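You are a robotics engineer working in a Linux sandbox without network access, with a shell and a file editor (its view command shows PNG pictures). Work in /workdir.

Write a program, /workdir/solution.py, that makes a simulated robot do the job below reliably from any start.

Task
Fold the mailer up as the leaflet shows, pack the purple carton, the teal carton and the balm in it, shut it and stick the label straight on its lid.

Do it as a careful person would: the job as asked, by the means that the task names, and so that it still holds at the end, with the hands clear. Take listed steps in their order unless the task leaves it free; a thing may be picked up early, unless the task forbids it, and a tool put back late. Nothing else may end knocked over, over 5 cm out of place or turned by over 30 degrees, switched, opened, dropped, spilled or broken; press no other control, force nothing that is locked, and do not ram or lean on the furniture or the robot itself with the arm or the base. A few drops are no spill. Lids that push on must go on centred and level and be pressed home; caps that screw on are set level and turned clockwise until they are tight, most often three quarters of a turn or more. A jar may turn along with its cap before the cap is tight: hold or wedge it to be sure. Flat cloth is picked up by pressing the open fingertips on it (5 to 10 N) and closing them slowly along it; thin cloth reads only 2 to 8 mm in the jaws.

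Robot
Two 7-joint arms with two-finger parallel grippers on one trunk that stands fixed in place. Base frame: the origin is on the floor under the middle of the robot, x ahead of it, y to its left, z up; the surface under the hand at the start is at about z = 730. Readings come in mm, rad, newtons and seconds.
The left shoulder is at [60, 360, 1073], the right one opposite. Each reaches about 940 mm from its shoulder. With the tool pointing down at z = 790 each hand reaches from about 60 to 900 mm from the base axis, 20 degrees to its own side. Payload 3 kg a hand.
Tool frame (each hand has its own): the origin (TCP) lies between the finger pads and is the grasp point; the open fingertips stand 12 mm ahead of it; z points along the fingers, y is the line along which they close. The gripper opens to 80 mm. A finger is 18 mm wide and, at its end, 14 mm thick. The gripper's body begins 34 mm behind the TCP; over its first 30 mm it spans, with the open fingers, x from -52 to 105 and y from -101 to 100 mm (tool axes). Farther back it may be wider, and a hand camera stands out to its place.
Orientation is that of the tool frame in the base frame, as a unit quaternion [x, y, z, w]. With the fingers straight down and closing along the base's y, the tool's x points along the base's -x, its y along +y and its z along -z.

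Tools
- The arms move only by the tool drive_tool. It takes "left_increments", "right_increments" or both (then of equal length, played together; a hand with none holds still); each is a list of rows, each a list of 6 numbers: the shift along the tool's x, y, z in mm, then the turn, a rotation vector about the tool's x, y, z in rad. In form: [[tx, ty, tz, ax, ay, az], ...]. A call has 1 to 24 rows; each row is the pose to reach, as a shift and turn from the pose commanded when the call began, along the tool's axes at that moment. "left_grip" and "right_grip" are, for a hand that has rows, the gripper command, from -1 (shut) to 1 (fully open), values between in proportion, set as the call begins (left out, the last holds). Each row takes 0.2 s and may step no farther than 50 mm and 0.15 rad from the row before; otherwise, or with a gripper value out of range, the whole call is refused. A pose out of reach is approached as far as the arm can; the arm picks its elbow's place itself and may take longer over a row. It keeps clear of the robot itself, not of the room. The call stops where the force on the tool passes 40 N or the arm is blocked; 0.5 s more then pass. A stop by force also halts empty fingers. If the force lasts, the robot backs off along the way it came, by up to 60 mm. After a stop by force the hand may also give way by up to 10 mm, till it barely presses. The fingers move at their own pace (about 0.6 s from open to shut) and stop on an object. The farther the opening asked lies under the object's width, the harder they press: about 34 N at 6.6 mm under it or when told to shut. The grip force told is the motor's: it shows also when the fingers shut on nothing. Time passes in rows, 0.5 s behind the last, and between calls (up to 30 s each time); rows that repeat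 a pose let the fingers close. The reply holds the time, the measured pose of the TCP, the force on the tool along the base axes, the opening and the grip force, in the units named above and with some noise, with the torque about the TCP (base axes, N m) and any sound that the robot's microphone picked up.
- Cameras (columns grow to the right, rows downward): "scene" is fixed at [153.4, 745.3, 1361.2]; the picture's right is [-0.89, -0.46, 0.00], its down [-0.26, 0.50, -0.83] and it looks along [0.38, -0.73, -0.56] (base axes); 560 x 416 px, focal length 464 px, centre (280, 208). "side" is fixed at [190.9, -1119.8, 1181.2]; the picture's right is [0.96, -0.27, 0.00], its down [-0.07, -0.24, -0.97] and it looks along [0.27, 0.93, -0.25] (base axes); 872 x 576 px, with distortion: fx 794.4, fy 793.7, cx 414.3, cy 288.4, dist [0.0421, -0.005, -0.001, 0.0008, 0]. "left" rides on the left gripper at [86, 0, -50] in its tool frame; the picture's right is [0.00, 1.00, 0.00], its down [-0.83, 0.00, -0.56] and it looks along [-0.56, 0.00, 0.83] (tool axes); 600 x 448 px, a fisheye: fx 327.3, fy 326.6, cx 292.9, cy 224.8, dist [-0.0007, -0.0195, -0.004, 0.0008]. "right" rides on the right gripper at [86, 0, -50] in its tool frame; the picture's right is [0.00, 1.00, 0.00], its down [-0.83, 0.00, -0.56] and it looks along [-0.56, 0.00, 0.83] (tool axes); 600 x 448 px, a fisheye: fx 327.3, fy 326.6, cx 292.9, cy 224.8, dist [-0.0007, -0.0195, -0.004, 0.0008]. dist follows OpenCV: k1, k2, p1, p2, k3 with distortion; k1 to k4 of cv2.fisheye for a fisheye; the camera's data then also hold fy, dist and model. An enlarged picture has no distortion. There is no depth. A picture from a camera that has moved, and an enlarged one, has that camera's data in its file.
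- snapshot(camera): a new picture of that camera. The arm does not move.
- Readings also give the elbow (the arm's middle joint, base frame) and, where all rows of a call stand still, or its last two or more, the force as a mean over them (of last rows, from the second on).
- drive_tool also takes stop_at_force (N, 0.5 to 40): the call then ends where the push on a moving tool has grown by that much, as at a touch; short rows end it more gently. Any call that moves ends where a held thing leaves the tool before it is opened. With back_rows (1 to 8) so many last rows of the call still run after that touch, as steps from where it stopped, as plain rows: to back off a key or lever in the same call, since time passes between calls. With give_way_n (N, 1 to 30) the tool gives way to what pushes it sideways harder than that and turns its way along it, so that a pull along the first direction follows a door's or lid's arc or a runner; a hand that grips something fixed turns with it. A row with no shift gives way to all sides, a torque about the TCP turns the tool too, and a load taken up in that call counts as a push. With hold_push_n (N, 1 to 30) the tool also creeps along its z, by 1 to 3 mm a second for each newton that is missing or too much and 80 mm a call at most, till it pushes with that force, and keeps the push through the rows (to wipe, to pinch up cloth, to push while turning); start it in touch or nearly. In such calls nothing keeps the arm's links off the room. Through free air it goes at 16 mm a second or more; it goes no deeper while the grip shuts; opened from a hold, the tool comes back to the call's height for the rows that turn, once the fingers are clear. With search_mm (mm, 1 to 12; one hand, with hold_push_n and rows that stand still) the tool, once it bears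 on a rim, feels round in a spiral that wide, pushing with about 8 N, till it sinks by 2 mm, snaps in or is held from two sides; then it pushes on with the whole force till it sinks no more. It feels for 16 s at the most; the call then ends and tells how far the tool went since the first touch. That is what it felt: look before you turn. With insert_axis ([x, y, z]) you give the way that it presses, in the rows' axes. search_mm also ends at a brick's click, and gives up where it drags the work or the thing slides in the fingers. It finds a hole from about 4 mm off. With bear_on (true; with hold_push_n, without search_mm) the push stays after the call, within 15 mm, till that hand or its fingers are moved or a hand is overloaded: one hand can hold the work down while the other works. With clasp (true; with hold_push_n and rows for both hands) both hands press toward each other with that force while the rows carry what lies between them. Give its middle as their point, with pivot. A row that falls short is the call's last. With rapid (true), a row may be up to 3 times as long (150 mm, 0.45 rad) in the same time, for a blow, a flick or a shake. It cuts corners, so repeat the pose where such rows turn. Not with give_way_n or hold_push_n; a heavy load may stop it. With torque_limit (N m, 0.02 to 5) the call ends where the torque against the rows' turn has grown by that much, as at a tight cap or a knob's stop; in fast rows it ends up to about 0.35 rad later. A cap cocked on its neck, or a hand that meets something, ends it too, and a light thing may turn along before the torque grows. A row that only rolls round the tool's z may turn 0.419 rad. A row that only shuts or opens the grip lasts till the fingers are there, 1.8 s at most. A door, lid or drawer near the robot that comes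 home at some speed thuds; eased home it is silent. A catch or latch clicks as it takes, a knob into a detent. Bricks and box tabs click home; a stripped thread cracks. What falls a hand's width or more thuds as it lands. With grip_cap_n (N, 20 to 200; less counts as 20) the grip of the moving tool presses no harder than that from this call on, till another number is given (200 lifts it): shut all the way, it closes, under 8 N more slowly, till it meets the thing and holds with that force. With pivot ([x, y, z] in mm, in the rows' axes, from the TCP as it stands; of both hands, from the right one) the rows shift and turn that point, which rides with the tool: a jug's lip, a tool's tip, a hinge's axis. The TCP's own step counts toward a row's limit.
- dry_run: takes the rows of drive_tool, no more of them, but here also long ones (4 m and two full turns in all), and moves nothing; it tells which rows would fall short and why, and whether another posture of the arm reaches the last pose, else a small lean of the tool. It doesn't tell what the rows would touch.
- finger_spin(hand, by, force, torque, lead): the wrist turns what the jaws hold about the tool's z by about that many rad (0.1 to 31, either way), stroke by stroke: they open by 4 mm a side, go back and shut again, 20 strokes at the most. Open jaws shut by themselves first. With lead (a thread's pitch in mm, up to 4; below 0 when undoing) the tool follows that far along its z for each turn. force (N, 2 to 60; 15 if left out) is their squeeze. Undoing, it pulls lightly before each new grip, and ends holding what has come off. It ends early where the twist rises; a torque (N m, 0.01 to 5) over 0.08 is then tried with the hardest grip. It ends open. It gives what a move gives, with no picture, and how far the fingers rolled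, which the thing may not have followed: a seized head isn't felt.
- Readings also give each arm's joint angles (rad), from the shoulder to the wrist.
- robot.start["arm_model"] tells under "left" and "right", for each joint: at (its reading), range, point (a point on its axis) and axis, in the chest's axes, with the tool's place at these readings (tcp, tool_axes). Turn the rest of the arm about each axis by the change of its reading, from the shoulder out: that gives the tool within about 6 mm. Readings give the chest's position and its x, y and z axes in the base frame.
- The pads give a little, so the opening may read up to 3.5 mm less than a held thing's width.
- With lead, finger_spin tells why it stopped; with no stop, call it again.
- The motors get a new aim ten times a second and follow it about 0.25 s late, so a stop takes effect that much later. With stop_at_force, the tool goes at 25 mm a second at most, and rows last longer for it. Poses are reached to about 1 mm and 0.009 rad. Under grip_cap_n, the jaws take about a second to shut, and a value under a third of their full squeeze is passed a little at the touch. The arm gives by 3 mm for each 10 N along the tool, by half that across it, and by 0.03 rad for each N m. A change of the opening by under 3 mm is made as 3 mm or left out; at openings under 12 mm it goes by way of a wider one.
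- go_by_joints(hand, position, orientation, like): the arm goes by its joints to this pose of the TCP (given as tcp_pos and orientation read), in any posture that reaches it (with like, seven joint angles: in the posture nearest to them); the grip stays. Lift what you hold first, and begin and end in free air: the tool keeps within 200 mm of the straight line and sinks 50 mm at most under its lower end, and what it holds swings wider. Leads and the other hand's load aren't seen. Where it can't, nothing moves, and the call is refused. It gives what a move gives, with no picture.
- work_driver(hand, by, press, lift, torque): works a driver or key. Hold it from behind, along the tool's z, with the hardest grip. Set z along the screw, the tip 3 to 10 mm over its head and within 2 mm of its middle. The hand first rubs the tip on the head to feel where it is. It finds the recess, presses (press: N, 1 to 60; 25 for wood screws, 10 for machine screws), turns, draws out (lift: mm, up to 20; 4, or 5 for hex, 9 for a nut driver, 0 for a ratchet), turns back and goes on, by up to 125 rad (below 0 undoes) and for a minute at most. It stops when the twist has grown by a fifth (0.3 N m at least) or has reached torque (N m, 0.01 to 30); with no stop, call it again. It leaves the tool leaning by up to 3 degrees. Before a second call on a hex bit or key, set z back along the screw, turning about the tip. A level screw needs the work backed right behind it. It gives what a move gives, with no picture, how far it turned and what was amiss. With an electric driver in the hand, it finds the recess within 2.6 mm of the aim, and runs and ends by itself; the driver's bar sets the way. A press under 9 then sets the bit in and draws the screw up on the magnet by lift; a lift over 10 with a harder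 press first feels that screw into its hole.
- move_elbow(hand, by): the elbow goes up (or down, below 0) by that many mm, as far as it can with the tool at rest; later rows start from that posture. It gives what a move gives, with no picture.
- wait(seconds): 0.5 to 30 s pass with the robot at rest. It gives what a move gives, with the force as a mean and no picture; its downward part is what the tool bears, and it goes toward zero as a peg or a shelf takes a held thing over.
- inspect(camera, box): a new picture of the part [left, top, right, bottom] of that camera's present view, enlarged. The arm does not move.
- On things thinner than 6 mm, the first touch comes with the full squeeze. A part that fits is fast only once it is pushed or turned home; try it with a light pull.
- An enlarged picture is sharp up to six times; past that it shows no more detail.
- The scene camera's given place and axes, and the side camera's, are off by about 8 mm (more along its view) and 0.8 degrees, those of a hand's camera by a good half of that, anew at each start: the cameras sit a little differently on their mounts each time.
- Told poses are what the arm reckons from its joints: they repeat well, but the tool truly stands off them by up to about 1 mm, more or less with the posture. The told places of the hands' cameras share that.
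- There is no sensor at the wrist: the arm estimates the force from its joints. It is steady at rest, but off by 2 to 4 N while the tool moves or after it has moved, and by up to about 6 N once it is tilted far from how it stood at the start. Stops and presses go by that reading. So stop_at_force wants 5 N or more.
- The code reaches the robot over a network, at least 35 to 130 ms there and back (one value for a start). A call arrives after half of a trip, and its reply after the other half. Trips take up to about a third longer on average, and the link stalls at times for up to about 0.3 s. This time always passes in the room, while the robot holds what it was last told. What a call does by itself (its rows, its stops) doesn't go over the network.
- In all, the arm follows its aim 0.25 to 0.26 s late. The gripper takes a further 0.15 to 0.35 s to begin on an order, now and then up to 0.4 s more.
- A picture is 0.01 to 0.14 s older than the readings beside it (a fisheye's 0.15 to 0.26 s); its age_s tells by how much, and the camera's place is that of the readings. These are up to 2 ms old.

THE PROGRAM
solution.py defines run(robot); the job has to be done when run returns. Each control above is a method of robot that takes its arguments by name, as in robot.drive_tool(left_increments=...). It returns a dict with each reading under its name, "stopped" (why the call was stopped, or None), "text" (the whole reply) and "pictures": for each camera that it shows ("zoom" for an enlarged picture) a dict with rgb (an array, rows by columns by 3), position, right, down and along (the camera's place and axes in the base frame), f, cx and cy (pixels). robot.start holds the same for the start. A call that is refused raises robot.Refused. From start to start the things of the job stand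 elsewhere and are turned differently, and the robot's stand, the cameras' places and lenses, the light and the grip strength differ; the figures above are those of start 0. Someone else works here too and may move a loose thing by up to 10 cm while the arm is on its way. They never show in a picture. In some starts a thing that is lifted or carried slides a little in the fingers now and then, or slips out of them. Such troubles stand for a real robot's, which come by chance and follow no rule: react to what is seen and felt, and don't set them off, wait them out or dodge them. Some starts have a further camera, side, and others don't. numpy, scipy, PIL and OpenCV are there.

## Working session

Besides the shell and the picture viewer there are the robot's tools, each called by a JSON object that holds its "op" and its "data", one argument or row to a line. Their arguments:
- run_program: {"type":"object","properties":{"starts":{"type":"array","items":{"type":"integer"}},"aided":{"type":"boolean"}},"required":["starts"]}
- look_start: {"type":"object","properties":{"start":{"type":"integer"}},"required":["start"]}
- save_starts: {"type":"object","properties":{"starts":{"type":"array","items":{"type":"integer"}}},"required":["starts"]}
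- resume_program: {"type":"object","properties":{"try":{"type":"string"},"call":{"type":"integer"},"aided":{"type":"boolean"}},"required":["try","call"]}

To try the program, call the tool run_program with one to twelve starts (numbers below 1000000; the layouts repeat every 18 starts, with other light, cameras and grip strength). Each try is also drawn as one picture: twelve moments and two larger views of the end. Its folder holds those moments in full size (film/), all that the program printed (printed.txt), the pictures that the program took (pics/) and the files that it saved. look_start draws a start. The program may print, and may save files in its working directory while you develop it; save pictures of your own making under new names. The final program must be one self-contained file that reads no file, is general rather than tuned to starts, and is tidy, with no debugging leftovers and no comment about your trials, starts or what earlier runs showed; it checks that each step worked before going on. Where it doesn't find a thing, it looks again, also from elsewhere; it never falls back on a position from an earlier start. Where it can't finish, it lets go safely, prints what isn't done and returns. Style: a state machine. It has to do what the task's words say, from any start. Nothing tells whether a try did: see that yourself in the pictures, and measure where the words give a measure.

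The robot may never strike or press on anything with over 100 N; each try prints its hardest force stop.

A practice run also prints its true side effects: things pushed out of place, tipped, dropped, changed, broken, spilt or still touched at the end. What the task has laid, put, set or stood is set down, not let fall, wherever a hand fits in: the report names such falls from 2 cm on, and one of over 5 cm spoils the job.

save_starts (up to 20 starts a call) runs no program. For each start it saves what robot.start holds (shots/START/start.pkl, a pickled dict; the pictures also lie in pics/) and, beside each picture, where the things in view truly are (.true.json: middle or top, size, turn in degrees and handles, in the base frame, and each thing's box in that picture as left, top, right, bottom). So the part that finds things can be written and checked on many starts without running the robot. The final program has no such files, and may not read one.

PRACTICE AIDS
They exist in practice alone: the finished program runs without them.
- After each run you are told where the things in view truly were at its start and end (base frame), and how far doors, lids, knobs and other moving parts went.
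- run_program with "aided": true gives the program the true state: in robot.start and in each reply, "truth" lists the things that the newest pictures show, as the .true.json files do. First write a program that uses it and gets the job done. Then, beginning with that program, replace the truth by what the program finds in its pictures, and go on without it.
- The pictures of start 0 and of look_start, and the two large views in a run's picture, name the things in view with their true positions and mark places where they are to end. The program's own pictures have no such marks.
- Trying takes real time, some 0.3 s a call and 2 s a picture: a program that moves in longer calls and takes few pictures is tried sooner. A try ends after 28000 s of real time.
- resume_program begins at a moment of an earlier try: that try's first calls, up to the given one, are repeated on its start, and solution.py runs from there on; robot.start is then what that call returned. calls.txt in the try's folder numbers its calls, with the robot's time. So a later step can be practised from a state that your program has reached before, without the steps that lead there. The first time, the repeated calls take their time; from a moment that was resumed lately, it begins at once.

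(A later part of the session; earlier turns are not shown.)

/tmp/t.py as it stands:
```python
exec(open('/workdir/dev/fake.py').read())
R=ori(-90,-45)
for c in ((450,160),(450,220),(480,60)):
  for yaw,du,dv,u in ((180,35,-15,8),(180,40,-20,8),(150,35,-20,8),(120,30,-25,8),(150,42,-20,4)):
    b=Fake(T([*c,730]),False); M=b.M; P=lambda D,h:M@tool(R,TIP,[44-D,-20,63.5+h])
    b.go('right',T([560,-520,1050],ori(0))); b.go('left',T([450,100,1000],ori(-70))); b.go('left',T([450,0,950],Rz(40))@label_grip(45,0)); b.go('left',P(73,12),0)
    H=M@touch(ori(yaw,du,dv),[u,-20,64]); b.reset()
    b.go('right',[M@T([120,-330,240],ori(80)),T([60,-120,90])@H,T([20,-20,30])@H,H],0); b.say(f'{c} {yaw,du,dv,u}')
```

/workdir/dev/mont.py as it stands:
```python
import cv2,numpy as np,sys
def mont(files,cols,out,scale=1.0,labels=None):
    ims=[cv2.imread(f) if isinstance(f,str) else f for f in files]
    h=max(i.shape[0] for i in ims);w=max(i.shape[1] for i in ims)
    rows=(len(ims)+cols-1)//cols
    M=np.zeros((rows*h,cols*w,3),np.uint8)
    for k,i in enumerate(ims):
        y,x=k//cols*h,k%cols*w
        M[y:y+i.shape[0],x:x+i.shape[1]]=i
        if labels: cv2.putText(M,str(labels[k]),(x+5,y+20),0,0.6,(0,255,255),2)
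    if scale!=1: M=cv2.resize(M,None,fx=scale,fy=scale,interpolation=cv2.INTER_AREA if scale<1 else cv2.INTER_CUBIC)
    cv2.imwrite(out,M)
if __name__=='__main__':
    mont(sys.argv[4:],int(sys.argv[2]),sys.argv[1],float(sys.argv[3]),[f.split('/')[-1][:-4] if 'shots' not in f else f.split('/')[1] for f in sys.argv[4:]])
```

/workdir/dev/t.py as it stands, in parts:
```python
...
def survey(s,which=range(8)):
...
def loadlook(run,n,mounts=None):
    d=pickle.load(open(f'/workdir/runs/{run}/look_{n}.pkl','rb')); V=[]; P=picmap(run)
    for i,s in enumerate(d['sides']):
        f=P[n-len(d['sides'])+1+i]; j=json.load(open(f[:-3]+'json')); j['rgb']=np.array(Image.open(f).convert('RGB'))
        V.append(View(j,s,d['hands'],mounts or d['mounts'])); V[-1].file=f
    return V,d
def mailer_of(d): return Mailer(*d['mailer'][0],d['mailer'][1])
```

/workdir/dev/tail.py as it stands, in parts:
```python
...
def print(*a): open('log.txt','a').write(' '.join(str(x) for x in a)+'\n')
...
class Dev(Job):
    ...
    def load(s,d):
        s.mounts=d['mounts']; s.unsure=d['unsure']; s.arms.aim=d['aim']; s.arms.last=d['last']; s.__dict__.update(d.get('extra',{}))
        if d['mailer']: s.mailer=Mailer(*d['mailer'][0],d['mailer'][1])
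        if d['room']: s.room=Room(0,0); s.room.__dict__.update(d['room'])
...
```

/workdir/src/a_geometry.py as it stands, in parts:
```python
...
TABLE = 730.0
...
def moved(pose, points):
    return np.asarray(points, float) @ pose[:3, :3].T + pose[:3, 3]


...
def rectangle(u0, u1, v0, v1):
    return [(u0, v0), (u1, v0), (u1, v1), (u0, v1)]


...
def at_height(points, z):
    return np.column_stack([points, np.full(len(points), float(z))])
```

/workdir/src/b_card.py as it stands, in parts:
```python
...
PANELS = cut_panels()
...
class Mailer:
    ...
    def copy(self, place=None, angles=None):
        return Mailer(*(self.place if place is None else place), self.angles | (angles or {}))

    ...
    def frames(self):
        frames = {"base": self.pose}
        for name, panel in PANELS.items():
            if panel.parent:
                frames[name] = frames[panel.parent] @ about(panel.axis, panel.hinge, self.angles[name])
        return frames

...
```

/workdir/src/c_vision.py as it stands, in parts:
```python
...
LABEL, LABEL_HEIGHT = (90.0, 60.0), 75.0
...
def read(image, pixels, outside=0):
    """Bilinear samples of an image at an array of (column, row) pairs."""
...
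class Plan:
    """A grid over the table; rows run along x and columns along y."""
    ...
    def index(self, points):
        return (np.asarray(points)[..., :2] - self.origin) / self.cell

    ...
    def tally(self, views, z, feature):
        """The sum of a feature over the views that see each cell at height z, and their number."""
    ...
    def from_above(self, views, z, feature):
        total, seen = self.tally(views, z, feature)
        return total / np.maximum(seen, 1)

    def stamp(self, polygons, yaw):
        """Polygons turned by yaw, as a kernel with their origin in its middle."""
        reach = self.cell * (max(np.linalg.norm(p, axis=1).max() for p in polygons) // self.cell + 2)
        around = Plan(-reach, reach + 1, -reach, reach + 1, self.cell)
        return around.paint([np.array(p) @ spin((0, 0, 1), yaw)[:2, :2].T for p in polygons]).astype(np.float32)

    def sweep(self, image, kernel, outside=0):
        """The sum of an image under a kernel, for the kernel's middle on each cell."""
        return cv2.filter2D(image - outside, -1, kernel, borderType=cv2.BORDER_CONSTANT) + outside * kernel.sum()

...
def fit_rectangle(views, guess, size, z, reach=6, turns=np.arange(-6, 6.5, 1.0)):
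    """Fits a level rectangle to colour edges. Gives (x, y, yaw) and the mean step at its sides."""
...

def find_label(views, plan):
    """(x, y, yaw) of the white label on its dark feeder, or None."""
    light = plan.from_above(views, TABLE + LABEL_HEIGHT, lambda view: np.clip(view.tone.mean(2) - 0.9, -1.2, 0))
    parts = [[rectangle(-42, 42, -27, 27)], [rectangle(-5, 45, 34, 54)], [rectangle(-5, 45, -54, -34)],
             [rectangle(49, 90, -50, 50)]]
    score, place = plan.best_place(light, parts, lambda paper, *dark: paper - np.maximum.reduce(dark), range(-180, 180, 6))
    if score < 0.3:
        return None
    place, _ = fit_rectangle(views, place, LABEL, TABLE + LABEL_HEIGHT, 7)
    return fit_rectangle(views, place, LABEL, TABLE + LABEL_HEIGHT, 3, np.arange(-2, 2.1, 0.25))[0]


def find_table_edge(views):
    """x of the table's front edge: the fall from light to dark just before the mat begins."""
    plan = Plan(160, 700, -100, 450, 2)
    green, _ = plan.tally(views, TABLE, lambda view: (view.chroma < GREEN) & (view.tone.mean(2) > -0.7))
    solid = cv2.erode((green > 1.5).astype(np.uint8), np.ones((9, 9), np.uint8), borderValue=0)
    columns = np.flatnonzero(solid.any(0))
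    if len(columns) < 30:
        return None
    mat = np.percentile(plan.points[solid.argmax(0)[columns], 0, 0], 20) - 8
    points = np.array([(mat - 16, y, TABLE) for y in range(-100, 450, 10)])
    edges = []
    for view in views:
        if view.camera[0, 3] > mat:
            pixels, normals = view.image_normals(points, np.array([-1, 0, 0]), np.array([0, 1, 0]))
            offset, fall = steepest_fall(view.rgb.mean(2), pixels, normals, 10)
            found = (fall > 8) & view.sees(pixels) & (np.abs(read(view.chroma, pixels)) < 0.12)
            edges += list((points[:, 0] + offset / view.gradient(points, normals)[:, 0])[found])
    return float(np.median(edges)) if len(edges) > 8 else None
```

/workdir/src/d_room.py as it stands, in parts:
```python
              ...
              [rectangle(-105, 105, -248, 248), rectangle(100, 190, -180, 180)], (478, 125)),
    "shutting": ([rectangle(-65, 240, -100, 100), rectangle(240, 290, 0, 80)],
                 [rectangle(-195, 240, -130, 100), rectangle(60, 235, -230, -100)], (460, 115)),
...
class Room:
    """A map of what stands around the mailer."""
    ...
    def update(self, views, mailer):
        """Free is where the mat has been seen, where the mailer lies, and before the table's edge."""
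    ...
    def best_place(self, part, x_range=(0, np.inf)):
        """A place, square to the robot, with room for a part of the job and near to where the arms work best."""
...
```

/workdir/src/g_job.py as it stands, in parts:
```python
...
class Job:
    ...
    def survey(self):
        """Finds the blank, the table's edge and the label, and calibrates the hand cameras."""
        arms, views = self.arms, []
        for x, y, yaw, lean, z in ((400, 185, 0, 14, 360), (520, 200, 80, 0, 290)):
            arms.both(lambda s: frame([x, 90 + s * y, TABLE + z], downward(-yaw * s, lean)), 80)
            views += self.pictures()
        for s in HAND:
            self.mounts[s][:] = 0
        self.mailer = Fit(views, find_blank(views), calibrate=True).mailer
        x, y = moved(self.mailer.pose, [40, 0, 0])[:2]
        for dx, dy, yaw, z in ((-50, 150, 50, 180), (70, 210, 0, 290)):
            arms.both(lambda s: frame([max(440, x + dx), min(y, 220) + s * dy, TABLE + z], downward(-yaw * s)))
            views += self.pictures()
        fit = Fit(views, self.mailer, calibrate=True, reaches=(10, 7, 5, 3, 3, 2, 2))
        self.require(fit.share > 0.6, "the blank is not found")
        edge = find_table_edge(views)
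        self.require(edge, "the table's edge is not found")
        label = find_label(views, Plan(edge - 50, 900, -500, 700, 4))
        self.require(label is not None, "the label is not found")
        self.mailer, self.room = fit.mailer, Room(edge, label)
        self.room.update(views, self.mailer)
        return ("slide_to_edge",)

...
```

View /tmp/m.png

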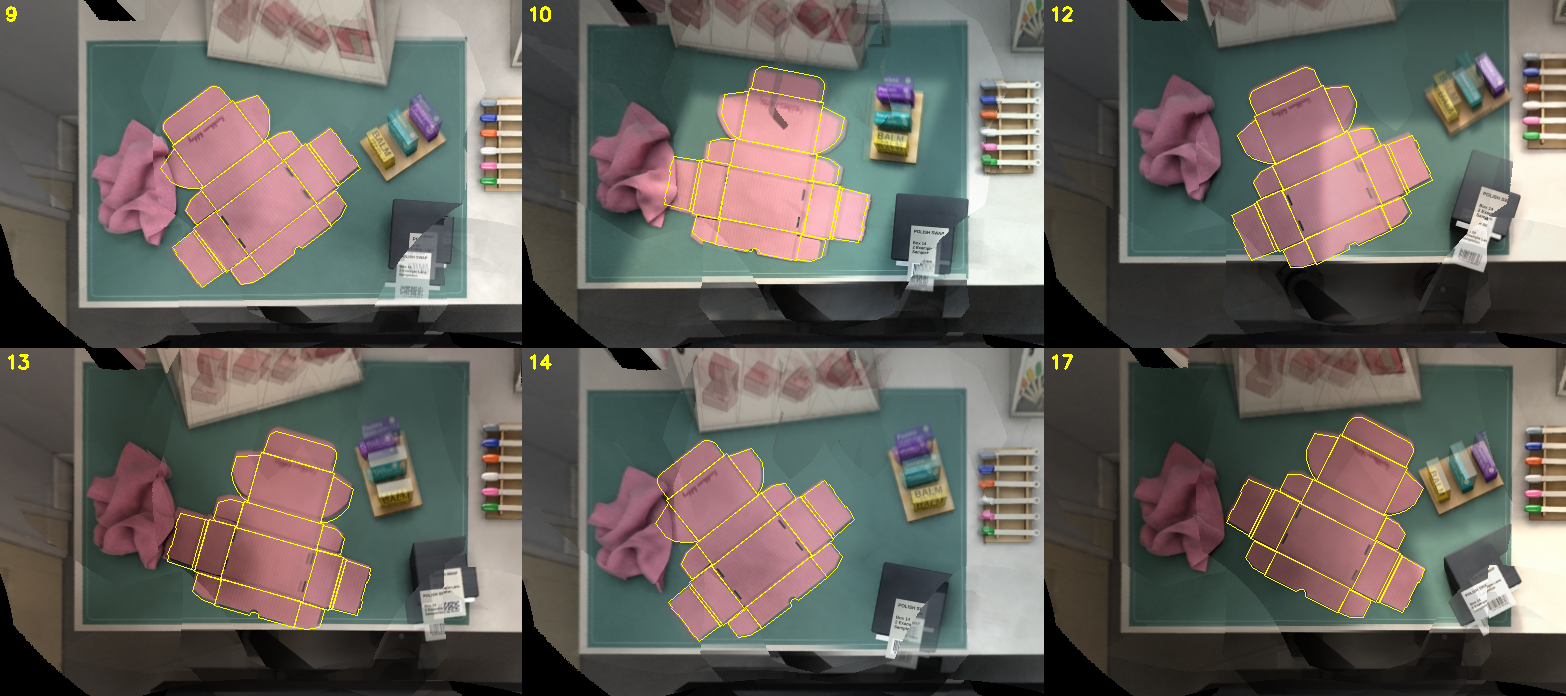

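```bash
cd /workdir && cat dev/arm.py dev/sim.py dev/feas.py dev/places.py; wc dev/clear.py; head -c 2500 dev/clear.py
```

```text
"offline arm model: FK, incremental IK, sphere clearances"
import pickle,numpy as np
from scipy.spatial.transform import Rotation as Rot
_d=pickle.load(open('/workdir/shots/0/start.pkl','rb')); AM=_d['arm_model']; CH=np.array([0,0,1073.])
class Arm:
    def __init__(s,h):
        m=AM[h]; s.q0=np.array(m['at']); s.p=np.array(m['point'])+CH; s.a=np.array(m['axis']); s.a/=np.linalg.norm(s.a,axis=1)[:,None]
        s.rng=np.array(m['range']); s.T0=np.eye(4); s.T0[:3,3]=np.array(m['tcp'])+CH; s.T0[:3,:3]=Rot.from_matrix(np.array(m['tool_axes']).T).as_matrix()
        sg=1 if h=="left" else -1; W=s.p[4]; a5,a6,a7=sg*s.a[4],s.a[5],sg*s.a[6]; J=s.p[6]+a7*107; E=s.p[3]; a4=s.a[3]
        S=[(5,W-a6*k,55) for k in(40,72)]+[(5,W-a6*92+a5*k,35) for k in(60,120)]+[(5,W+a5*k,60) for k in(180,240,300)]
        S+=[(6,W,52),(6,(W+J)/2,48)]+[(6,J+a7*k,44) for k in(36,0,-40)]+[(7,J+a7*k,44) for k in(-70,-90)]
        S+=[(4,E+a4*k,62) for k in(-50,50)]
        s.nh=len(S); S+=[(7,(s.T0@np.array([0,y,-66,1]))[:3],36) for y in(-68,-25,25,68)]
        s.S=S; s.q=s.q0.copy(); s.rest=np.array([0,-0.15,0,2.3,0,1.0,0])
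    def frames(s,q):
        F=[np.eye(4)]
        for i in range(7):
            R=Rot.from_rotvec(s.a[i]*(q[i]-s.q0[i])).as_matrix(); G=np.eye(4); G[:3,:3]=R; G[:3,3]=s.p[i]-R@s.p[i]; F.append(F[-1]@G)
        return F
    def fk(s,q): return s.frames(q)[7]@s.T0
    def spheres(s,q=None):
        F=s.frames(s.q if q is None else q)
        return np.array([F[l][:3,:3]@p+F[l][:3,3] for l,p,r in s.S]),np.array([r for l,p,r in s.S],float)
    def ik(s,P,it=12,k=0.15):
        q=s.q.copy()
        for n in range(it):
            F=s.frames(q); X=F[7]@s.T0
            e=np.r_[(P[:3,3]-X[:3,3])/1000,Rot.from_matrix(P[:3,:3]@X[:3,:3].T).as_rotvec()]
            Jm=np.zeros((6,7))
            for i in range(7):
                a=F[i][:3,:3]@s.a[i]; p=F[i][:3,:3]@s.p[i]+F[i][:3,3]; Jm[:3,i]=np.cross(a,X[:3,3]-p)/1000; Jm[3:,i]=a
            Ji=Jm.T@np.linalg.inv(Jm@Jm.T+1e-5*np.eye(6))
            w=np.array([1,1,1,1,1,1,.0])
            dq=Ji@e+(k if n<it-3 else 0)*(np.eye(7)-Ji@Jm)@(w*(s.rest-q))
            q=np.clip(q+dq*min(1,0.3/max(abs(dq).max(),1e-9)),s.rng[:,0],s.rng[:,1])
        s.q=q; X=s.fk(q)
        return np.linalg.norm(X[:3,3]-P[:3,3])+200*Rot.from_matrix(P[:3,:3]@X[:3,:3].T).magnitude()
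    def margin(s):
        m=np.minimum(s.q-s.rng[:,0],s.rng[:,1]-s.q); return m.min(),int(m.argmin())+1
def gap(A,B,qa=None,qb=None):
    pa,ra=A.spheres(qa); pb,rb=B.spheres(qb)
    D=np.linalg.norm(pa[:,None]-pb,axis=2)-ra[:,None]-rb; D[A.nh:,B.nh:]=999; i,j=map(int,np.unravel_index(D.argmin(),D.shape))
    return D.min(),(A.S[i][0]+(i>=A.nh),B.S[j][0]+(j>=B.nh))
if __name__=='__main__':
    import json; np.set_printoptions(precision=2,suppress=True,linewidth=200)
    L,R=Arm('left'),Arm('right')
    for o in json.load(open('/workdir/runs/032_start0/joints.json')):
        e=np.linalg.norm(L.fk(o['L'])[:3,3]-np.array(o['PL'])[:3,3])
        for _ in range(4): L.ik(np.array(o['PL'])); R.ik(np.array(o['PR']))
        print(o['tag'],'%.1f'%e,gap(L,R,o['L'],o['R']),'ik',gap(L,R),L.q-o['L'],R.q-o['R'])
"offline run of the state machine: kinematics and clearances only"
exec(open('/workdir/dev/t.py').read())
from arm import Arm,gap
import collections
_c=open('/workdir/dev/clear.py').read(); exec(_c[_c.index('def _boxes'):_c.index('def card_gaps')])
PL=pickle.load(open('/workdir/data/places.pkl','rb'))
class FR:
    class Refused(Exception): pass
class FArms(Arms):
    def __init__(s):
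        s.A={1:Arm('left'),-1:Arm('right')}; s.aim={k:a.fk(a.q) for k,a in s.A.items()}; s.w={1:80,-1:80}; s.n=0; s.log=[]; s.t=0; s.trace=[]
        s.last={'text':'click','stopped':None}
    def pose(s,k): return s.aim[k]
    def width(s,k): return s.held if s.w[k]==0 else s.w[k]
    held=3
    def wait(s,t): s.t+=t
    def twisted(s,k): q=s.A[k].q; return max(abs(q[0]),abs(q[2]))>1.2
    def swing(s,k,P):
        A=s.A[k]; A.q=A.q0.copy(); X=A.fk(A.q)
        for t in np.linspace(0,1,8)[1:]: A.ik(between(X,P,t),6)
        s.aim[k]=P
    def drive(s,rows,widths,options):
        import inspect
        line=[f for f in inspect.stack(0) if f.filename.endswith('g_job.py') and f.function not in('hover','<lambda>')][0]
        s.w.update({k:v for k,v in widths.items() if v is not None and k in rows[0]}); s.t+=0.2*len(rows)+0.6; s.n+=1
        g=hg=(999,); jm=(9,); err=(0,); done=dict(s.aim)
        for i,row in enumerate(rows):
            s.aim.update(row)
            if i<len(rows)-1 and all(apart(done[k],row[k])[0]<25 and apart(done[k],row[k])[1]<.2 for k in row): continue
            done=dict(s.aim)
            for k in row:
                err=max(err,(round(s.A[k].ik(row[k],7)),HAND[k][0])); m,j=s.A[k].margin(); jm=min(jm,(round(float(m),2),HAND[k][0]+str(j)))
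                s.trace.append((s.state,line.lineno,k,row[k],s.w[k],s.job.mailer.copy() if s.job.mailer else None))
            d,kk=gap(s.A[1],s.A[-1]); g=min(g,(round(d),kk))
            if d<90: d,kk=hands_gap(s.aim[1],s.w[1],s.aim[-1],s.w[-1]); hg=min(hg,(round(d),kk))
        bad=[x for x,c in((('arm',g),g[0]<24),(('hand',hg),hg[0]<1),(('jm',jm),jm[0]<.03),(('err',err),err[0]>2)) if c]
        if bad: s.log.append((s.state,line.lineno,bad))
class FJob(Job):
    def __init__(s,n,p2=None):
        place,room,s.tr=PL[n]; s.arms=FArms(); s.arms.job=s; s.mailer=Mailer(*place); s.unsure=[]; s.views=[]; s.goods=make_goods()
        R=s.room=Room(0,0); R.__dict__.update(room); R.update=lambda *a:None; s.places=[]
        for g in s.goods:
            def find(*a,g=g,**k): t=s.tr[g.name]; g.place=np.array([*t['centre'][:2],t['yaw']]); return True
            g.find=find
        global find_label; find_label=lambda *a:R.label
    def pictures(s,*a): return []
    def observe(s): s.withdraw(); s.unsure=[]; s.arms.t+=1
    def confirm(s): s.arms.t+=1
    def packed(s,g): return True
    def step(s,state):
        s.arms.state=state; s.arms.held=26 if state[0]=='pack' else 3
        r=Job.step(s,state)
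        if state[0] in('slide_to_edge','make_room'): s.places.append(tuple(int(x) for x in s.mailer.place[:2]))
        return r
    def recover(s): raise SystemExit('trouble')
def play(n,p2=None,show=True):
    j=FJob(n,p2); j.run(('slide_to_edge',))
    if show:
        print(f'== {n} {j.places} t={j.arms.t:.0f} calls={j.arms.n}')
        seen={}
        for st,l,b in j.arms.log: seen.setdefault((st,l),b)
        for (st,l),b in seen.items(): print('  ',*st,l,*[f'{k}{v}'.replace(' ','').replace("'",'') for k,v in b])
    return j
if __name__=='__main__':
    for n in sys.argv[1:]: play(int(n))
import sys; _a=sys.argv[1:]; sys.argv=sys.argv[:1]; __name__='x'
exec(open('/workdir/dev/sim.py').read())
ANG={}
def stage_angles():
    j=FJob(0); st=('slide_to_edge',)
    while st: ANG[st]=dict(j.mailer.angles); st=j.step(st)
stage_angles()
def one(st,x,y,yaw=0,n=0):
    j=FJob(n); j.mailer=Mailer(x,y,yaw,ANG[st]); j.room.edge=x-100; j.carry_to=lambda g:None; j.arms.state=st; j.withdraw(); j.arms.log=[]; j.step(st)
    if st[0]=='take_label': j.step(('stick_label',))
    return j
def brief(j):
    w={}
    for _,l,b in j.arms.log:
        for k,v in b:
            bad={'arm':30-v[0],'hand':8-v[0],'jm':.1-v[0],'err':v[0]}[k]
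            if bad>w.get(k,(-1,))[0]: w[k]=(bad,v,l)
    if 'err' in w: return f"ERR{w['err'][1][0]}{w['err'][1][1]}@{w['err'][2]}"
    return ' '.join(f"{v[1] if k=='jm' else k[0]}:{v[0]}@{l}" for k,(_,v,l) in w.items() if k!='hand' or v[0]<2) or 'ok'
if __name__=='x' and _a:
  for st in ANG:
    if st[0] not in _a or st==('stick_label',) or st[0]=='pack' and st[1]: continue
    print(st)
    for x in ((355,405,455) if st[0]=='fold_front' else (400,430,460,490)):
        print('  ',x,*['%-26s'%brief(one(st,x,y)) for y in (50,120,190,260)])
exec(open('/workdir/dev/t.py').read())
F=pickle.load(open('data/fits.pkl','rb')); out={}
for s in range(18):
    V,tr=survey(s); V[0].mounts.update(F[s][1]); m=Mailer(*F[s][0])
    lab=find_label([V[1],V[3],V[7]],Plan(250,950,-500,200,4)); edge=find_table_edge(V)
    room=Room(edge,lab); room.update(V,m)
    out[s]=(m.place,room.__dict__,{n:tr[n] for n in('purple carton','teal carton','balm')})
pickle.dump(out,open('data/places.pkl','wb'))
  79  252 4183 dev/clear.py

# ---- practice only: clearance checks
def _panels():
    P={'base':(None,None,None,[(-61.5,-98.3),(61.5,-98.3),(61.5,98.3),(-61.5,98.3)])}
    rect=lambda a,b,c,d:[(a,c),(b,c),(b,d),(a,d)]
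    P['front wall']=('base',(-61.5,0),(0,1),rect(-124,-61.5,-95,95))
    P['back wall']=('base',(61.5,0),(0,-1),rect(61.5,124,-95,95))
    P['lid']=('back wall',(124,0),(0,-1),rect(124,244,-87,87))
    P['tuck flap']=('lid',(244,0),(0,-1),[(244,-83),(285,-83),(300,-68),(300,68),(285,83),(244,83)])
    for s,n in((1,'left'),(-1,'right')):
        m=lambda pts:[(u,s*v) for u,v in pts]
        for k,w in((-1,'front'),(1,'back')):
            P[f'{n} {w} ear']=(w+' wall',(0,s*95),(s,0),m([(k*64,95),(k*121,95),(k*119,130),(k*106,152),(k*64,152)]))
        P[n+' lid wing']=('lid',(0,s*87),(s,0),m([(127,87),(238,87),(219,141),(178,141),(146,120)]))
        P[n+' outer wall']=('base',(0,s*98.4),(s,0),m(rect(-63,63,98.4,161)))
        P[n+' wall top']=(n+' outer wall',(0,s*161),(s,0),m(rect(-60,60,161,168)))
        P[n+' inner wall']=(n+' wall top',(0,s*168),(s,0),m([(-60,168),(60,168),(56.5,229.5),(-56.5,229.5)]))
    return P
_P=_panels()
def _frames(ang):
    F={}
    for n,(par,pt,ax,_) in _P.items():
        if par is None: F[n]=np.eye(4); continue
        R=Rot.from_rotvec(np.radians(ang.get(n,0))*np.array([*ax,0.])).as_matrix()
        F[n]=F[par]@tool(R,[*pt,1.5],[*pt,1.5])
    return F
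def _fill(poly,step=5):
    poly=np.array(poly,np.float32); lo,hi=poly.min(0),poly.max(0)
    pts=[(x,y) for x in np.arange(lo[0],hi[0],step*2) for y in np.arange(lo[1],hi[1],step*2) if cv2.pointPolygonTest(poly,(float(x),float(y)),False)>=0]
    for a,c in zip(poly,np.roll(poly,-1,0)):
        pts+=list(np.linspace(a,c,int(np.linalg.norm(a-c)/3)+2))
    return np.c_[np.array(pts),np.full(len(pts),1.5),np.ones(len(pts))]
_PP={n:_fill(p[3]) for n,p in _P.items()}
def _boxes(w):
    B={'body':[(-21,21,-98,98,-46,-34),(-31,31,-102,102,-85,-46),(-31,31,-70,70,-100,-85)],'box':[(-52,-30,-20,20,-78,-42)],
       'cam':[(78,105,-16,16,-74,-46),(30,80,-10,10,-85,-58)],'wrist':[(-44,44,-30,30,-270,-100),(-30,30,-44,44,-270,-100)]}
    B['finger']=[(-10.5,10.5,*sorted((s*w/2,s*(w/2+y))),z0,z1) for s in(1,-1) for y,z0,z1 in((18,-14,-5.5),(25,-34,-14))]
    B['tip']=[(-9,9,*sorted((s*w/2,s*(w/2+13.2))),-5.5,12) for s in(1,-1)]
    return {k:np.array(v,float) for k,v in B.items()}
def _sd(pts,bx):
    c=(bx[:,0::2]+bx[:,1::2])/2; e=(bx[:,1::2]-bx[:,0::2])/2
    q=np.abs(pts[:,None,:3]-c)-e
    retur
```

```bash
cd /workdir && cat > /tmp/a.py <<'EOF'
exec(open('/workdir/dev/t.py').read())
run='078_start4'; V=[]
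mo=pickle.load(open(f'/workdir/runs/{run}/state_16.pkl','rb'))['mounts']
for n in (4,8,12,16): V+=loadlook(run,n,mo)[0]
plan=Plan(197,900,-500,700,4)
light = plan.from_above(V, TABLE + LABEL_HEIGHT, lambda view: np.clip(view.tone.mean(2) - 0.9, -1.2, 0))
parts = [[rectangle(-42, 42, -27, 27)], [rectangle(-5, 45, 34, 54)], [rectangle(-5, 45, -54, -34)],[rectangle(49, 90, -50, 50)]]
print(plan.best_place(light, parts, lambda paper, *dark: paper - np.maximum.reduce(dark), range(-180, 180, 6)))
l2=light.copy(); l2[:,150:]=0
print(plan.best_place(l2, parts, lambda paper, *dark: paper - np.maximum.reduce(dark), range(-180, 180, 6)))
_,seen=plan.tally(V,805,lambda v:v.chroma)
ims=[cv2.cvtColor(cv2.resize(x[::-1,::-1].astype(np.uint8),None,fx=2,fy=2),cv2.COLOR_GRAY2BGR) for x in((light+1.2)*210,seen*30)]
ims+=[cv2.imread(V[i].file) for i in (1,3,5,7)]
mont(ims,3,'/tmp/m.png',0.9)
EOF
python /tmp/a.py
```

```text
(np.float32(0.924155), array([ 769.,  640., -120.]))
(np.float32(0.8436579), array([ 397., -144.,  -18.]))
```

View /tmp/m.png

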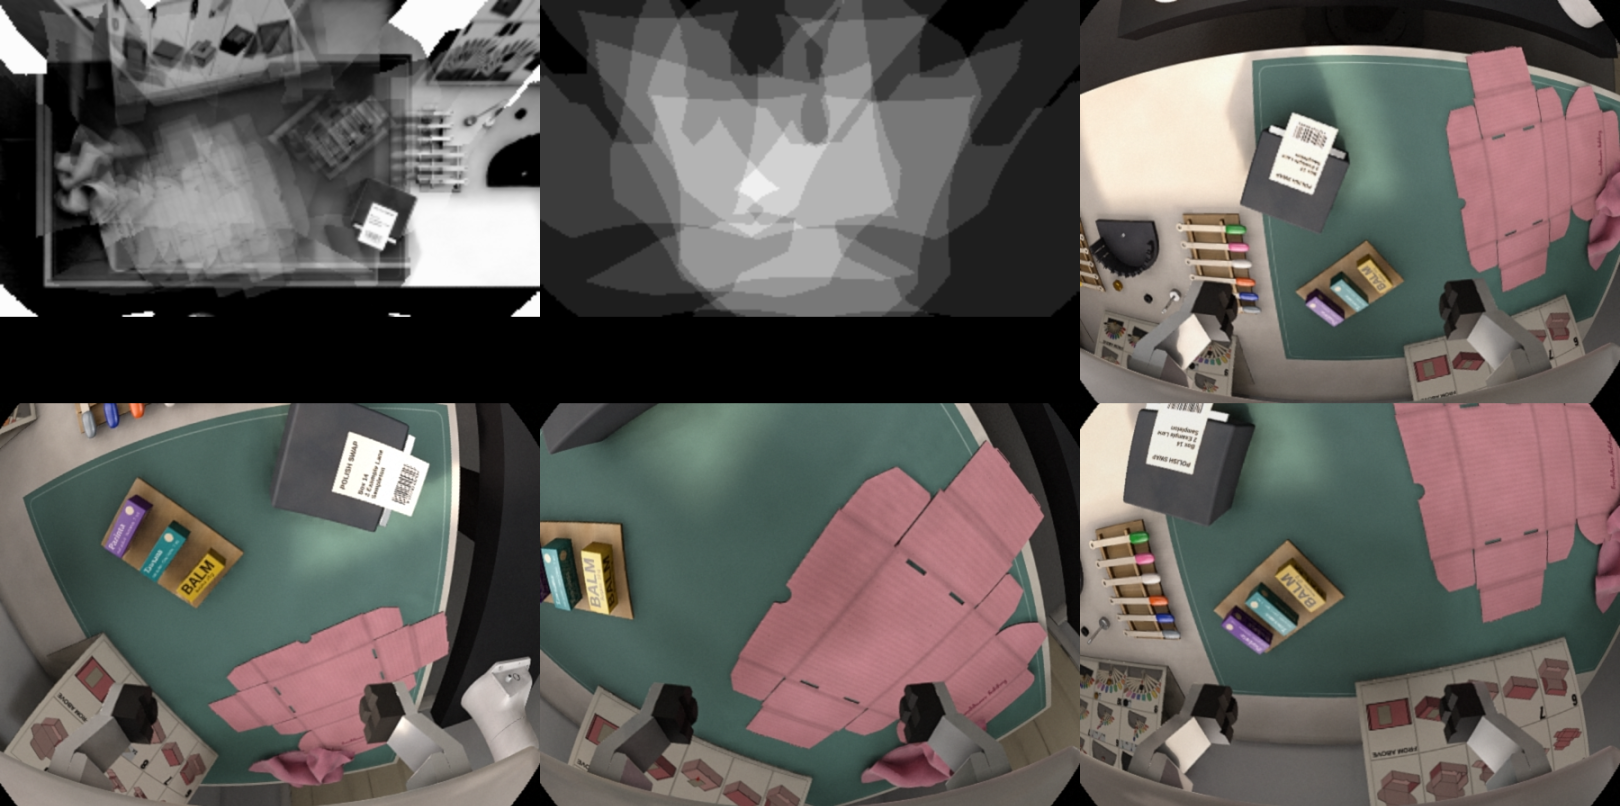

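```bash
cd /workdir && cat > /tmp/a.py <<'EOF'
exec(open('/workdir/dev/t.py').read())
F=pickle.load(open('data/fits.pkl','rb'))
parts = [[rectangle(-42, 42, -27, 27)], [rectangle(-5, 45, 34, 54)], [rectangle(-5, 45, -54, -34)],[rectangle(49, 90, -50, 50)]]
for s in range(18):
    V,tr=survey(s); V[0].mounts.update(F[s][1])
    plan=Plan(197,900,-500,700,4)
    light = plan.from_above(V, TABLE + LABEL_HEIGHT, lambda view: np.clip(view.tone.mean(2) - 0.3, -0.6, 0.6))
    f=lambda paper, *dark: paper - np.maximum.reduce(dark) + 3*np.minimum(paper-.1,0)
    sc,p=plan.best_place(light, parts, f, range(-180, 180, 6))
    i=tuple(plan.index(p).round().astype(int)); vals=[plan.sweep(light,k/k.sum())[i] for k in (plan.stamp(q,p[2]) for q in parts)]
    l2=light.copy(); l2[np.linalg.norm(plan.points-p[:2],axis=2)<60]=-.3
    print(s,'%.2f'%sc,p-[*tr['label']['centre'][:2],tr['label']['yaw']+90],np.round(vals,2).tolist().__repr__()[:0],*['%.2f'%v for v in vals],'second %.2f'%plan.best_place(l2, parts, f, range(-180, 180, 12))[0])
EOF
python /tmp/a.py
```

```text
0 0.76 [-1.  3. -2.]  0.20 -0.58 -0.56 -0.57 second 0.47
1 0.90 [0. 1. 0.]  0.41 -0.49 -0.51 -0.50 second 0.62
2 0.68 [ 4.  4. 10.]  0.55 -0.15 -0.14 -0.21 second 0.72
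3 0.83 [1. 3. 0.]  0.36 -0.47 -0.49 -0.49 second 0.66
4 0.86 [-2.  2. -2.]  0.52 -0.34 -0.41 -0.34 second 0.65
5 0.83 [ 2.  4. -4.]  0.23 -0.60 -0.59 -0.60 second 0.46
6 0.89 [-3.  4.  2.]  0.38 -0.51 -0.57 -0.59 second 0.53
7 0.90 [ 0.  2. -3.]  0.38 -0.55 -0.53 -0.54 second 0.51
8 0.75 [-1.  1.  3.]  0.31 -0.46 -0.58 -0.44 second 0.45
9 0.83 [-1.  0.  4.]  0.29 -0.56 -0.54 -0.59 second 0.48
10 0.77 [-1. -1.  5.]  0.22 -0.60 -0.55 -0.59 second 0.49
11 0.83 [-1.  4. -1.]  0.27 -0.56 -0.60 -0.59 second 0.57
12 0.82 [-2.  3.  0.]  0.33 -0.53 -0.49 -0.51 second 0.51
13 0.90 [ 1.  3. -2.]  0.47 -0.43 -0.44 -0.46 second 0.63
14 0.80 [-2.  1.  4.]  0.29 -0.57 -0.52 -0.59 second 0.37
15 0.89 [-2.  0.  3.]  0.45 -0.48 -0.44 -0.50 second 0.70
16 0.90 [-2.  6. -1.]  0.37 -0.54 -0.54 -0.55 second 0.53
17 0.85 [-2.  4.  2.]  0.53 -0.32 -0.37 -0.39 second 0.80
```

```bash
cd /workdir && cat > /tmp/b.py <<'EOF'
exec(open('/workdir/dev/t.py').read())
ims=[]
for run,st,ns in (('078_start0',292,(305,318,331)),('078_start14',127,(140,153,166))):
    d=pickle.load(open(f'/workdir/runs/{run}/state_{st}.pkl','rb')); R=Room(0,0); R.__dict__.update(d['room'])
    for n in ns:
        V,l=loadlook(run,n); m=mailer_of(l); R.update(V,m)
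        im=np.dstack([R.mat*90,np.clip(R.things*100,0,255),np.clip(R.tall_things*100,0,255)]).astype(np.uint8)
        im=cv2.resize(im,None,fx=2,fy=2,interpolation=cv2.INTER_NEAREST)
        for name,pose in m.frames().items():
            cv2.polylines(im,[(R.plan.index(moved(pose,at_height(PANELS[name].outline,0)))[:,::-1]*2).astype(np.int32)],True,(255,255,255),1)
        ims.append(im[::-1,::-1].copy()); print(m.place,R.best_place('shutting' if st==292 else 'sides'))
mont(ims,3,'/tmp/m.png',1)
EOF
python /tmp/b.py
```

```text
[460. 125.   0.] [450. 165.   0.]
[450. 165.   0.] [460. 125.   0.]
[460. 125.   0.] [460. 125.   0.]
[485. 255.   0.] [495. 255.   0.]
[495. 255.   0.] [505. 250.   0.]
[485. 255.   0.] [485. 255.   0.]
```

View /tmp/m.png

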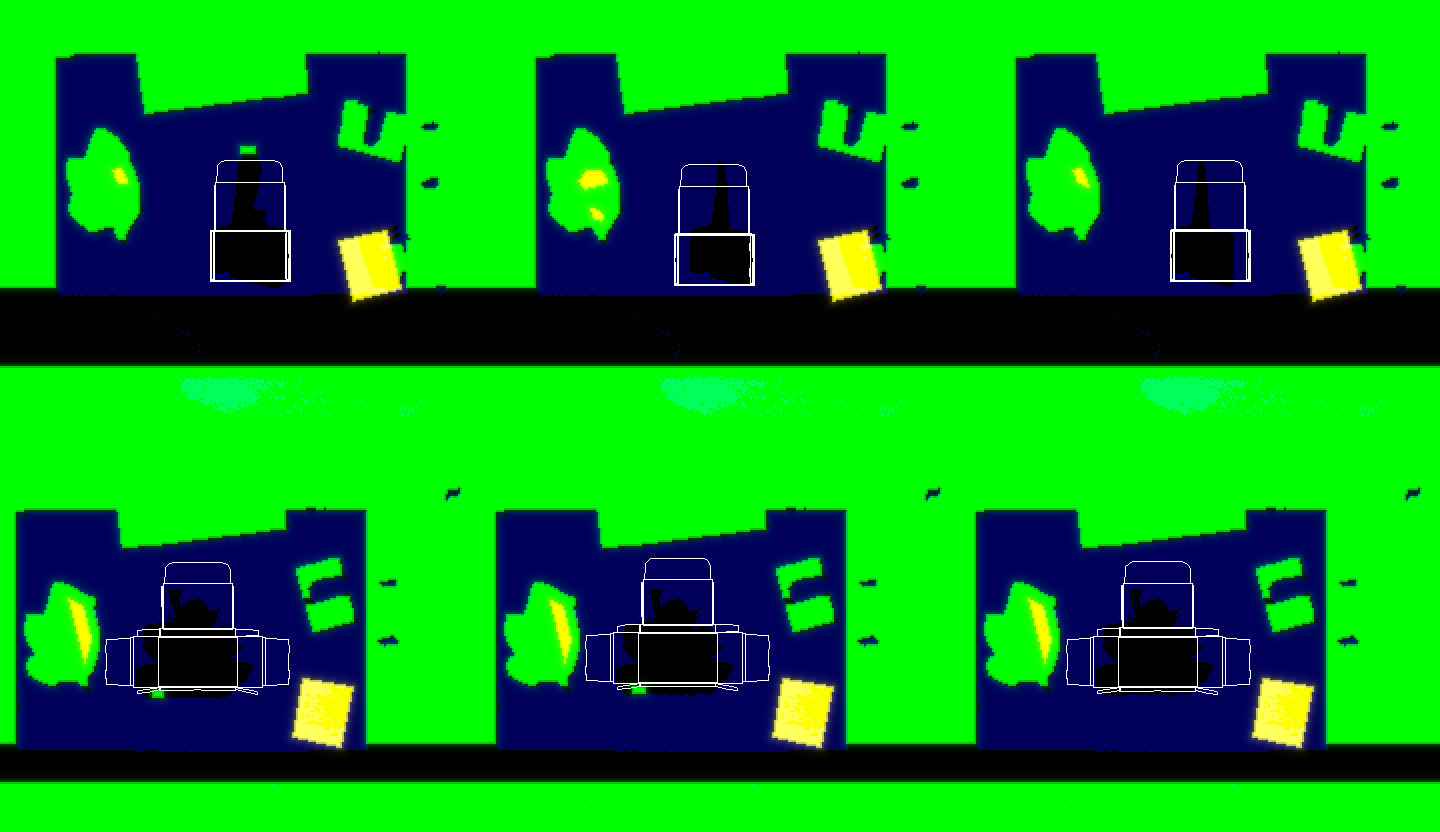

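```bash
cd /workdir && cat > /tmp/a.py <<'EOF'
exec(open('/workdir/dev/t.py').read())
F=pickle.load(open('data/fits.pkl','rb'))
parts = [[rectangle(-42, 42, -27, 27)], [rectangle(-5, 45, 34, 54)], [rectangle(-5, 45, -54, -34)],[rectangle(49, 90, -50, 50)]]
for s in range(18):
    V,tr=survey(s); V[0].mounts.update(F[s][1]); o=''
    plan=Plan(197,900,-500,700,4)
    for feat in (lambda view: np.clip(view.tone[...,1] - 0.1, -0.6, 0.6),):
        light = plan.from_above(V, TABLE + LABEL_HEIGHT, feat)
        f=lambda paper, *dark: paper - np.maximum.reduce(dark) + 3*np.minimum(paper-.1,0)
        sc,p=plan.best_place(light, parts, f, range(-180, 180, 6))
        i=tuple(plan.index(p).round().astype(int)); vals=[plan.sweep(light,k/k.sum())[i] for k in (plan.stamp(q,p[2]) for q in parts)]
        mask=np.linalg.norm(plan.points-p[:2],axis=2)<60
        s2,p2=plan.best_place(light, parts, lambda *a:f(*a)-mask*9, range(-180, 180, 12))
        print(s,'%.2f'%sc,p-[*tr['label']['centre'][:2],tr['label']['yaw']+90],*['%.2f'%v for v in vals],'second %.2f'%s2,p2)
EOF
python /tmp/a.py
```

```text
0 0.76 [-1.  3. -2.] 0.29 -0.50 -0.46 -0.49 second 0.39 [ 393. -272.  120.]
1 0.89 [0. 1. 0.] 0.49 -0.40 -0.42 -0.41 second 0.59 [ 301. -352.  132.]
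2 0.65 [-88. 740. 106.] 0.11 -0.54 -0.56 -0.57 second 0.61 [ 453. -204.   36.]
3 0.83 [1. 3. 0.] 0.45 -0.38 -0.40 -0.40 second 0.48 [ 385. -376.  108.]
4 0.81 [-6.  2.  4.] 0.54 -0.29 -0.31 -0.27 second 0.55 [ 301. -224.  132.]
5 0.89 [ 2.  4. -4.] 0.33 -0.56 -0.59 -0.60 second 0.47 [ 297. -332.  132.]
6 0.90 [-3.  4.  2.] 0.45 -0.45 -0.55 -0.58 second 0.53 [ 297. -272.  132.]
7 0.91 [ 0.  2. -3.] 0.47 -0.49 -0.45 -0.47 second 0.45 [ 345. -272.  144.]
8 0.80 [-1.  1.  3.] 0.39 -0.41 -0.57 -0.41 second 0.45 [ 629. -412.  -84.]
9 0.85 [-1.  0. -2.] 0.39 -0.46 -0.47 -0.53 second 0.41 [ 305. -232.  144.]
10 0.81 [-1. -1.  5.] 0.31 -0.59 -0.49 -0.58 second 0.56 [ 345. -172.  132.]
11 0.84 [-1.  4. -1.] 0.37 -0.47 -0.53 -0.51 second 0.34 [ 433. -476.  -48.]
12 0.81 [-2.  3.  0.] 0.40 -0.47 -0.41 -0.43 second 0.61 [ 377. -240.  144.]
13 0.86 [ 1.  3. -2.] 0.51 -0.36 -0.35 -0.39 second 0.46 [ 341. -248.  108.]
14 0.82 [-2.  1.  4.] 0.39 -0.53 -0.43 -0.53 second 0.43 [ 301. -152.  120.]
15 0.87 [-2.  0.  3.] 0.51 -0.39 -0.36 -0.42 second 0.57 [ 389. -336.  132.]
16 0.93 [-2.  6. -1.] 0.46 -0.48 -0.47 -0.49 second 0.50 [ 425. -296.  120.]
17 0.80 [-2.  4.  2.] 0.55 -0.24 -0.30 -0.32 second 0.50 [ 345. -472. -144.]
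```

```bash
cd /workdir && cat > /tmp/a.py <<'EOF'
exec(open('/workdir/dev/t.py').read())
F=pickle.load(open('data/fits.pkl','rb')); PL=pickle.load(open('data/places.pkl','rb'))
parts = [[rectangle(-42, 42, -27, 27)], [rectangle(-5, 45, 34, 54)], [rectangle(-5, 45, -54, -34)],[rectangle(49, 90, -50, 50)]]
for s in range(18):
    V,tr=survey(s); V[0].mounts.update(F[s][1]); o=''; edge=PL[s][1]['edge']
    plan=Plan(edge+10,900,-500,700,4)
    def feat(view):
        neutral=view.tone[...,0]-view.tone[...,1]>0.2
        return np.where(neutral,np.clip(view.tone[...,1] - 0.1, -0.6, 0.7),0.15)
    light = plan.from_above(V, TABLE + LABEL_HEIGHT, feat)
    f=lambda paper, *dark: paper - 1.5*np.maximum.reduce(dark) + 3*np.minimum(paper-.2,0)
    sc,p=plan.best_place(light, parts, f, range(-180, 180, 6))
    i=tuple(plan.index(p).round().astype(int)); vals=[plan.sweep(light,k/k.sum())[i] for k in (plan.stamp(q,p[2]) for q in parts)]
    mask=np.linalg.norm(plan.points-p[:2],axis=2)<60
    s2,p2=plan.best_place(light, parts, lambda *a:f(*a)-mask*9, range(-180, 180, 12))
    print(s,'%.2f'%sc,p-[*tr['label']['centre'][:2],tr['label']['yaw']+90],*['%.2f'%v for v in vals],'second %.2f'%s2,p2,round(p[0]-edge))
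EOF
python /tmp/a.py
```

```text
0 0.61 [-2.4 -1.   4. ] 0.29 -0.21 -0.22 -0.21 second 0.43 [ 703.6 -456.  -120. ] 62
1 1.07 [-0.1  1.   0. ] 0.50 -0.38 -0.39 -0.39 second 0.44 [ 292.9 -480.  -132. ] 122
2 0.70 [-1.9  4.  -2. ] 0.64 -0.04 -0.04 -0.10 second 0.48 [ 379.1 -476.  -132. ] 106
3 0.94 [2.5 3.  0. ] 0.45 -0.32 -0.34 -0.32 second 0.34 [ 378.5 -476.  -132. ] 78
4 1.01 [-3.9  6.  -2. ] 0.62 -0.28 -0.26 -0.26 second 0.58 [ 879.1   96.  -132. ] 146
5 1.17 [ 1.4  4.  -4. ] 0.33 -0.55 -0.58 -0.59 second 0.38 [ 444.4 -484.   -48. ] 62
6 1.13 [-2.  4. -4.] 0.47 -0.44 -0.57 -0.57 second 0.46 [ 434. -480.  -48.] 82
7 1.14 [ 0.2  2.  -3. ] 0.47 -0.49 -0.45 -0.46 second 0.44 [ 493.2 -480.   -48. ] 154
8 0.74 [0.7 1.  3. ] 0.42 -0.33 -0.21 -0.33 second 0.55 [ 626.7 -408.   -84. ] 74
9 0.92 [-5.7  0.   4. ] 0.39 -0.38 -0.35 -0.42 second 0.34 [ 432.3 -480.   -48. ] 102
10 0.45 [ 120.1 -401.   -43. ] 0.46 -0.00 0.01 -0.03 second 0.42 [370.1 -76.  -12. ] 190
11 0.98 [-1.7  4.  -1. ] 0.37 -0.41 -0.41 -0.45 second 0.35 [ 680.3 -460.   -48. ] 106
12 0.94 [-2.6 -1.   6. ] 0.40 -0.37 -0.36 -0.37 second 0.29 [ 512.4 -480.   -48. ] 70
13 1.06 [-0.6  3.  -2. ] 0.57 -0.33 -0.34 -0.39 second 0.43 [ 659.4 -420.  -120. ] 74
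14 0.94 [-2.5  5.  -2. ] 0.39 -0.43 -0.36 -0.44 second 0.32 [ 428.5 -480.   -48. ] 82
15 1.02 [ 0.9 -4.   3. ] 0.50 -0.36 -0.34 -0.42 second 0.41 [ 379.9 -476.  -132. ] 66
16 1.17 [-1.6  6.  -1. ] 0.47 -0.47 -0.47 -0.46 second 0.37 [ 421.4 -476.  -144. ] 130
17 0.99 [-4.  4.  2.] 0.62 -0.25 -0.28 -0.31 second 0.55 [ 519. -432.  -12.] 82
```

```bash
cd /workdir && python - <<'EOF'
s=open('/tmp/a.py').read()
s=s.replace("return np.where(neutral,np.clip(view.tone[...,1] - 0.1, -0.6, 0.7),0.15)","return np.clip(view.tone[...,1] - 0.1, -0.6, 0.8)").replace("paper - 1.5*np.maximum.reduce(dark) + 3*np.minimum(paper-.2,0)","np.minimum(paper,0.35) - np.maximum.reduce(dark) + 2*np.minimum(paper-.2,0)")
s=s.replace("p2,round(p[0]-edge))","p2,'rect %.2f %.2f'%tuple(fit_rectangle(V,q,LABEL,805,7)[1] for q in (p,p2)))").replace("*['%.2f'%v for v in vals],","")
open('/tmp/a.py','w').write(s)
EOF
python /tmp/a.py
```

```text
0 0.76 [ 1.6  3.  -2. ] second 0.37 [ 699.6 -456.  -120. ] rect 0.73 0.16
1 0.75 [-0.1  5.  -6. ] second 0.40 [ 292.9 -340.   120. ] rect 1.43 0.06
2 0.48 [18.1 32.  52. ] second 0.40 [ 703.1 -456.  -120. ] rect 0.12 0.18
3 0.74 [2.5 3.  6. ] second 0.34 [ 370.5 -476.  -144. ] rect 0.86 0.04
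4 0.62 [-7.9  2.   4. ] second 0.45 [ 879.1   96.  -132. ] rect 0.94 0.08
5 0.89 [ 1.4  4.  -4. ] second 0.35 [ 836.4 -472.   -12. ] rect 0.85 0.09
6 0.83 [6. 4. 2.] second 0.35 [ 442. -488.  -36.] rect 0.99 0.03
7 0.80 [-3.8 -2.   9. ] second 0.35 [ 509.2 -280.    48. ] rect 0.89 0.05
8 0.77 [4.7 5.  9. ] second 0.46 [ 626.7 -408.   -84. ] rect 1.03 0.14
9 0.82 [ 2.3  0.  -2. ] second 0.34 [ 288.3 -224.   144. ] rect 0.85 0.08
10 0.81 [ 0.1  3.  -1. ] second 0.35 [ 502.1 -484.   -24. ] rect 1.01 0.02
11 0.82 [ 2.3  4.  -1. ] second 0.34 [ 432.3 -480.   -48. ] rect 0.87 0.02
12 0.78 [-2.6 -1.   6. ] second 0.35 [ 380.4 -248.   120. ] rect 1.04 0.08
13 0.71 [ 3.4  3.  -2. ] second 0.36 [ 659.4 -420.  -120. ] rect 0.93 0.17
14 0.79 [1.5 1.  4. ] second 0.33 [ 428.5 -480.   -48. ] rect 0.70 0.01
15 0.75 [12.9  0.  15. ] second 0.35 [ 531.9 -488.   -48. ] rect 0.32 0.04
16 0.82 [-1.6  6.  -1. ] second 0.35 [ 605.4 -328.    60. ] rect 0.85 0.06
17 0.61 [8. 8. 8.] second 0.46 [ 519. -428.  -12.] rect 0.70 0.04
```

```bash
cd /workdir && python - <<'EOF'
s=open('src/c_vision.py').read()
i=s.index('def find_label'); j=s.index('def find_table_edge')
s=s[:i]+'''def find_label(views, plan):
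    """(x, y, yaw) of the white label on its dark feeder, or None."""
    z = TABLE + LABEL_HEIGHT
    light = plan.from_above(views, z, lambda view: np.clip(view.tone[..., 1] - 0.1, -0.6, 0.7))
    parts = [[rectangle(-42, 42, -27, 27)], [rectangle(-5, 45, 34, 54)], [rectangle(-5, 45, -54, -34)],
             [rectangle(49, 90, -50, 50)]]
    for _ in range(4):
        _, rough = plan.best_place(light, parts, lambda paper, *dark: paper - np.maximum.reduce(dark),
                                   range(-180, 180, 6))
        place, contrast = fit_rectangle(views, rough, LABEL, z, 9, np.arange(-10, 10.5))
        if contrast > 0.35:
            return fit_rectangle(views, place, LABEL, z, 3, np.arange(-2, 2.1, 0.25))[0]
        light[np.linalg.norm(plan.points - rough[:2], axis=2) < 50] = 0
    return None


'''+s[j:]
open('src/c_vision.py','w').write(s)
s=open('src/g_job.py').read()
s=s.replace("find_label(views, Plan(edge - 50, 900, -500, 700, 4))","find_label(views, Plan(edge, 900, -500, 700, 4))")
open('src/g_job.py','w').write(s)
EOF
cat > /tmp/a.py <<'EOF'
exec(open('/workdir/dev/t.py').read())
F=pickle.load(open('data/fits.pkl','rb')); PL=pickle.load(open('data/places.pkl','rb'))
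for s in range(18):
    V,tr=survey(s); V[0].mounts.update(F[s][1]); o=''; edge=PL[s][1]['edge']
    t=time.time(); p=find_label(V,Plan(edge,900,-500,700,4))
    print(s,p is not None and p-[*tr['label']['centre'][:2],tr['label']['yaw']+90],'%.1f'%(time.time()-t),end='; ')
EOF
python /tmp/a.py
```

```text
0 [ 0.4  1.7 -0.8] 0.8; 1 [ 0.4  2.5 -1. ] 0.8; 2 [ 2.2  2.3 -0.5] 0.8; 3 [-0.   3.4 -0.2] 0.7; 4 [-3.6  3.7 -1.2] 0.8; 5 [1.8 2.6 0.2] 0.8; 6 [-1.3  2.2  0.2] 0.8; 7 [-0.   2.2 -0.2] 0.8; 8 [1.4 1.2 0.2] 0.8; 9 [-0.1  1.5 -0.2] 0.8; 10 [-0.1  2.4  0.8] 0.8; 11 [ 0.1  4.5 -0.8] 0.8; 12 [-1.1  3.2  0. ] 0.8; 13 [ 0.2  0.3 -1. ] 0.8; 14 [-0.2  2.5 -0.5] 0.8; 15 [ 1.9  0.3 -0.2] 0.7; 16 [ 0.8  4.  -1.5] 0.7; 17 [ 0.   4.5 -0.5] 0.8; 
```

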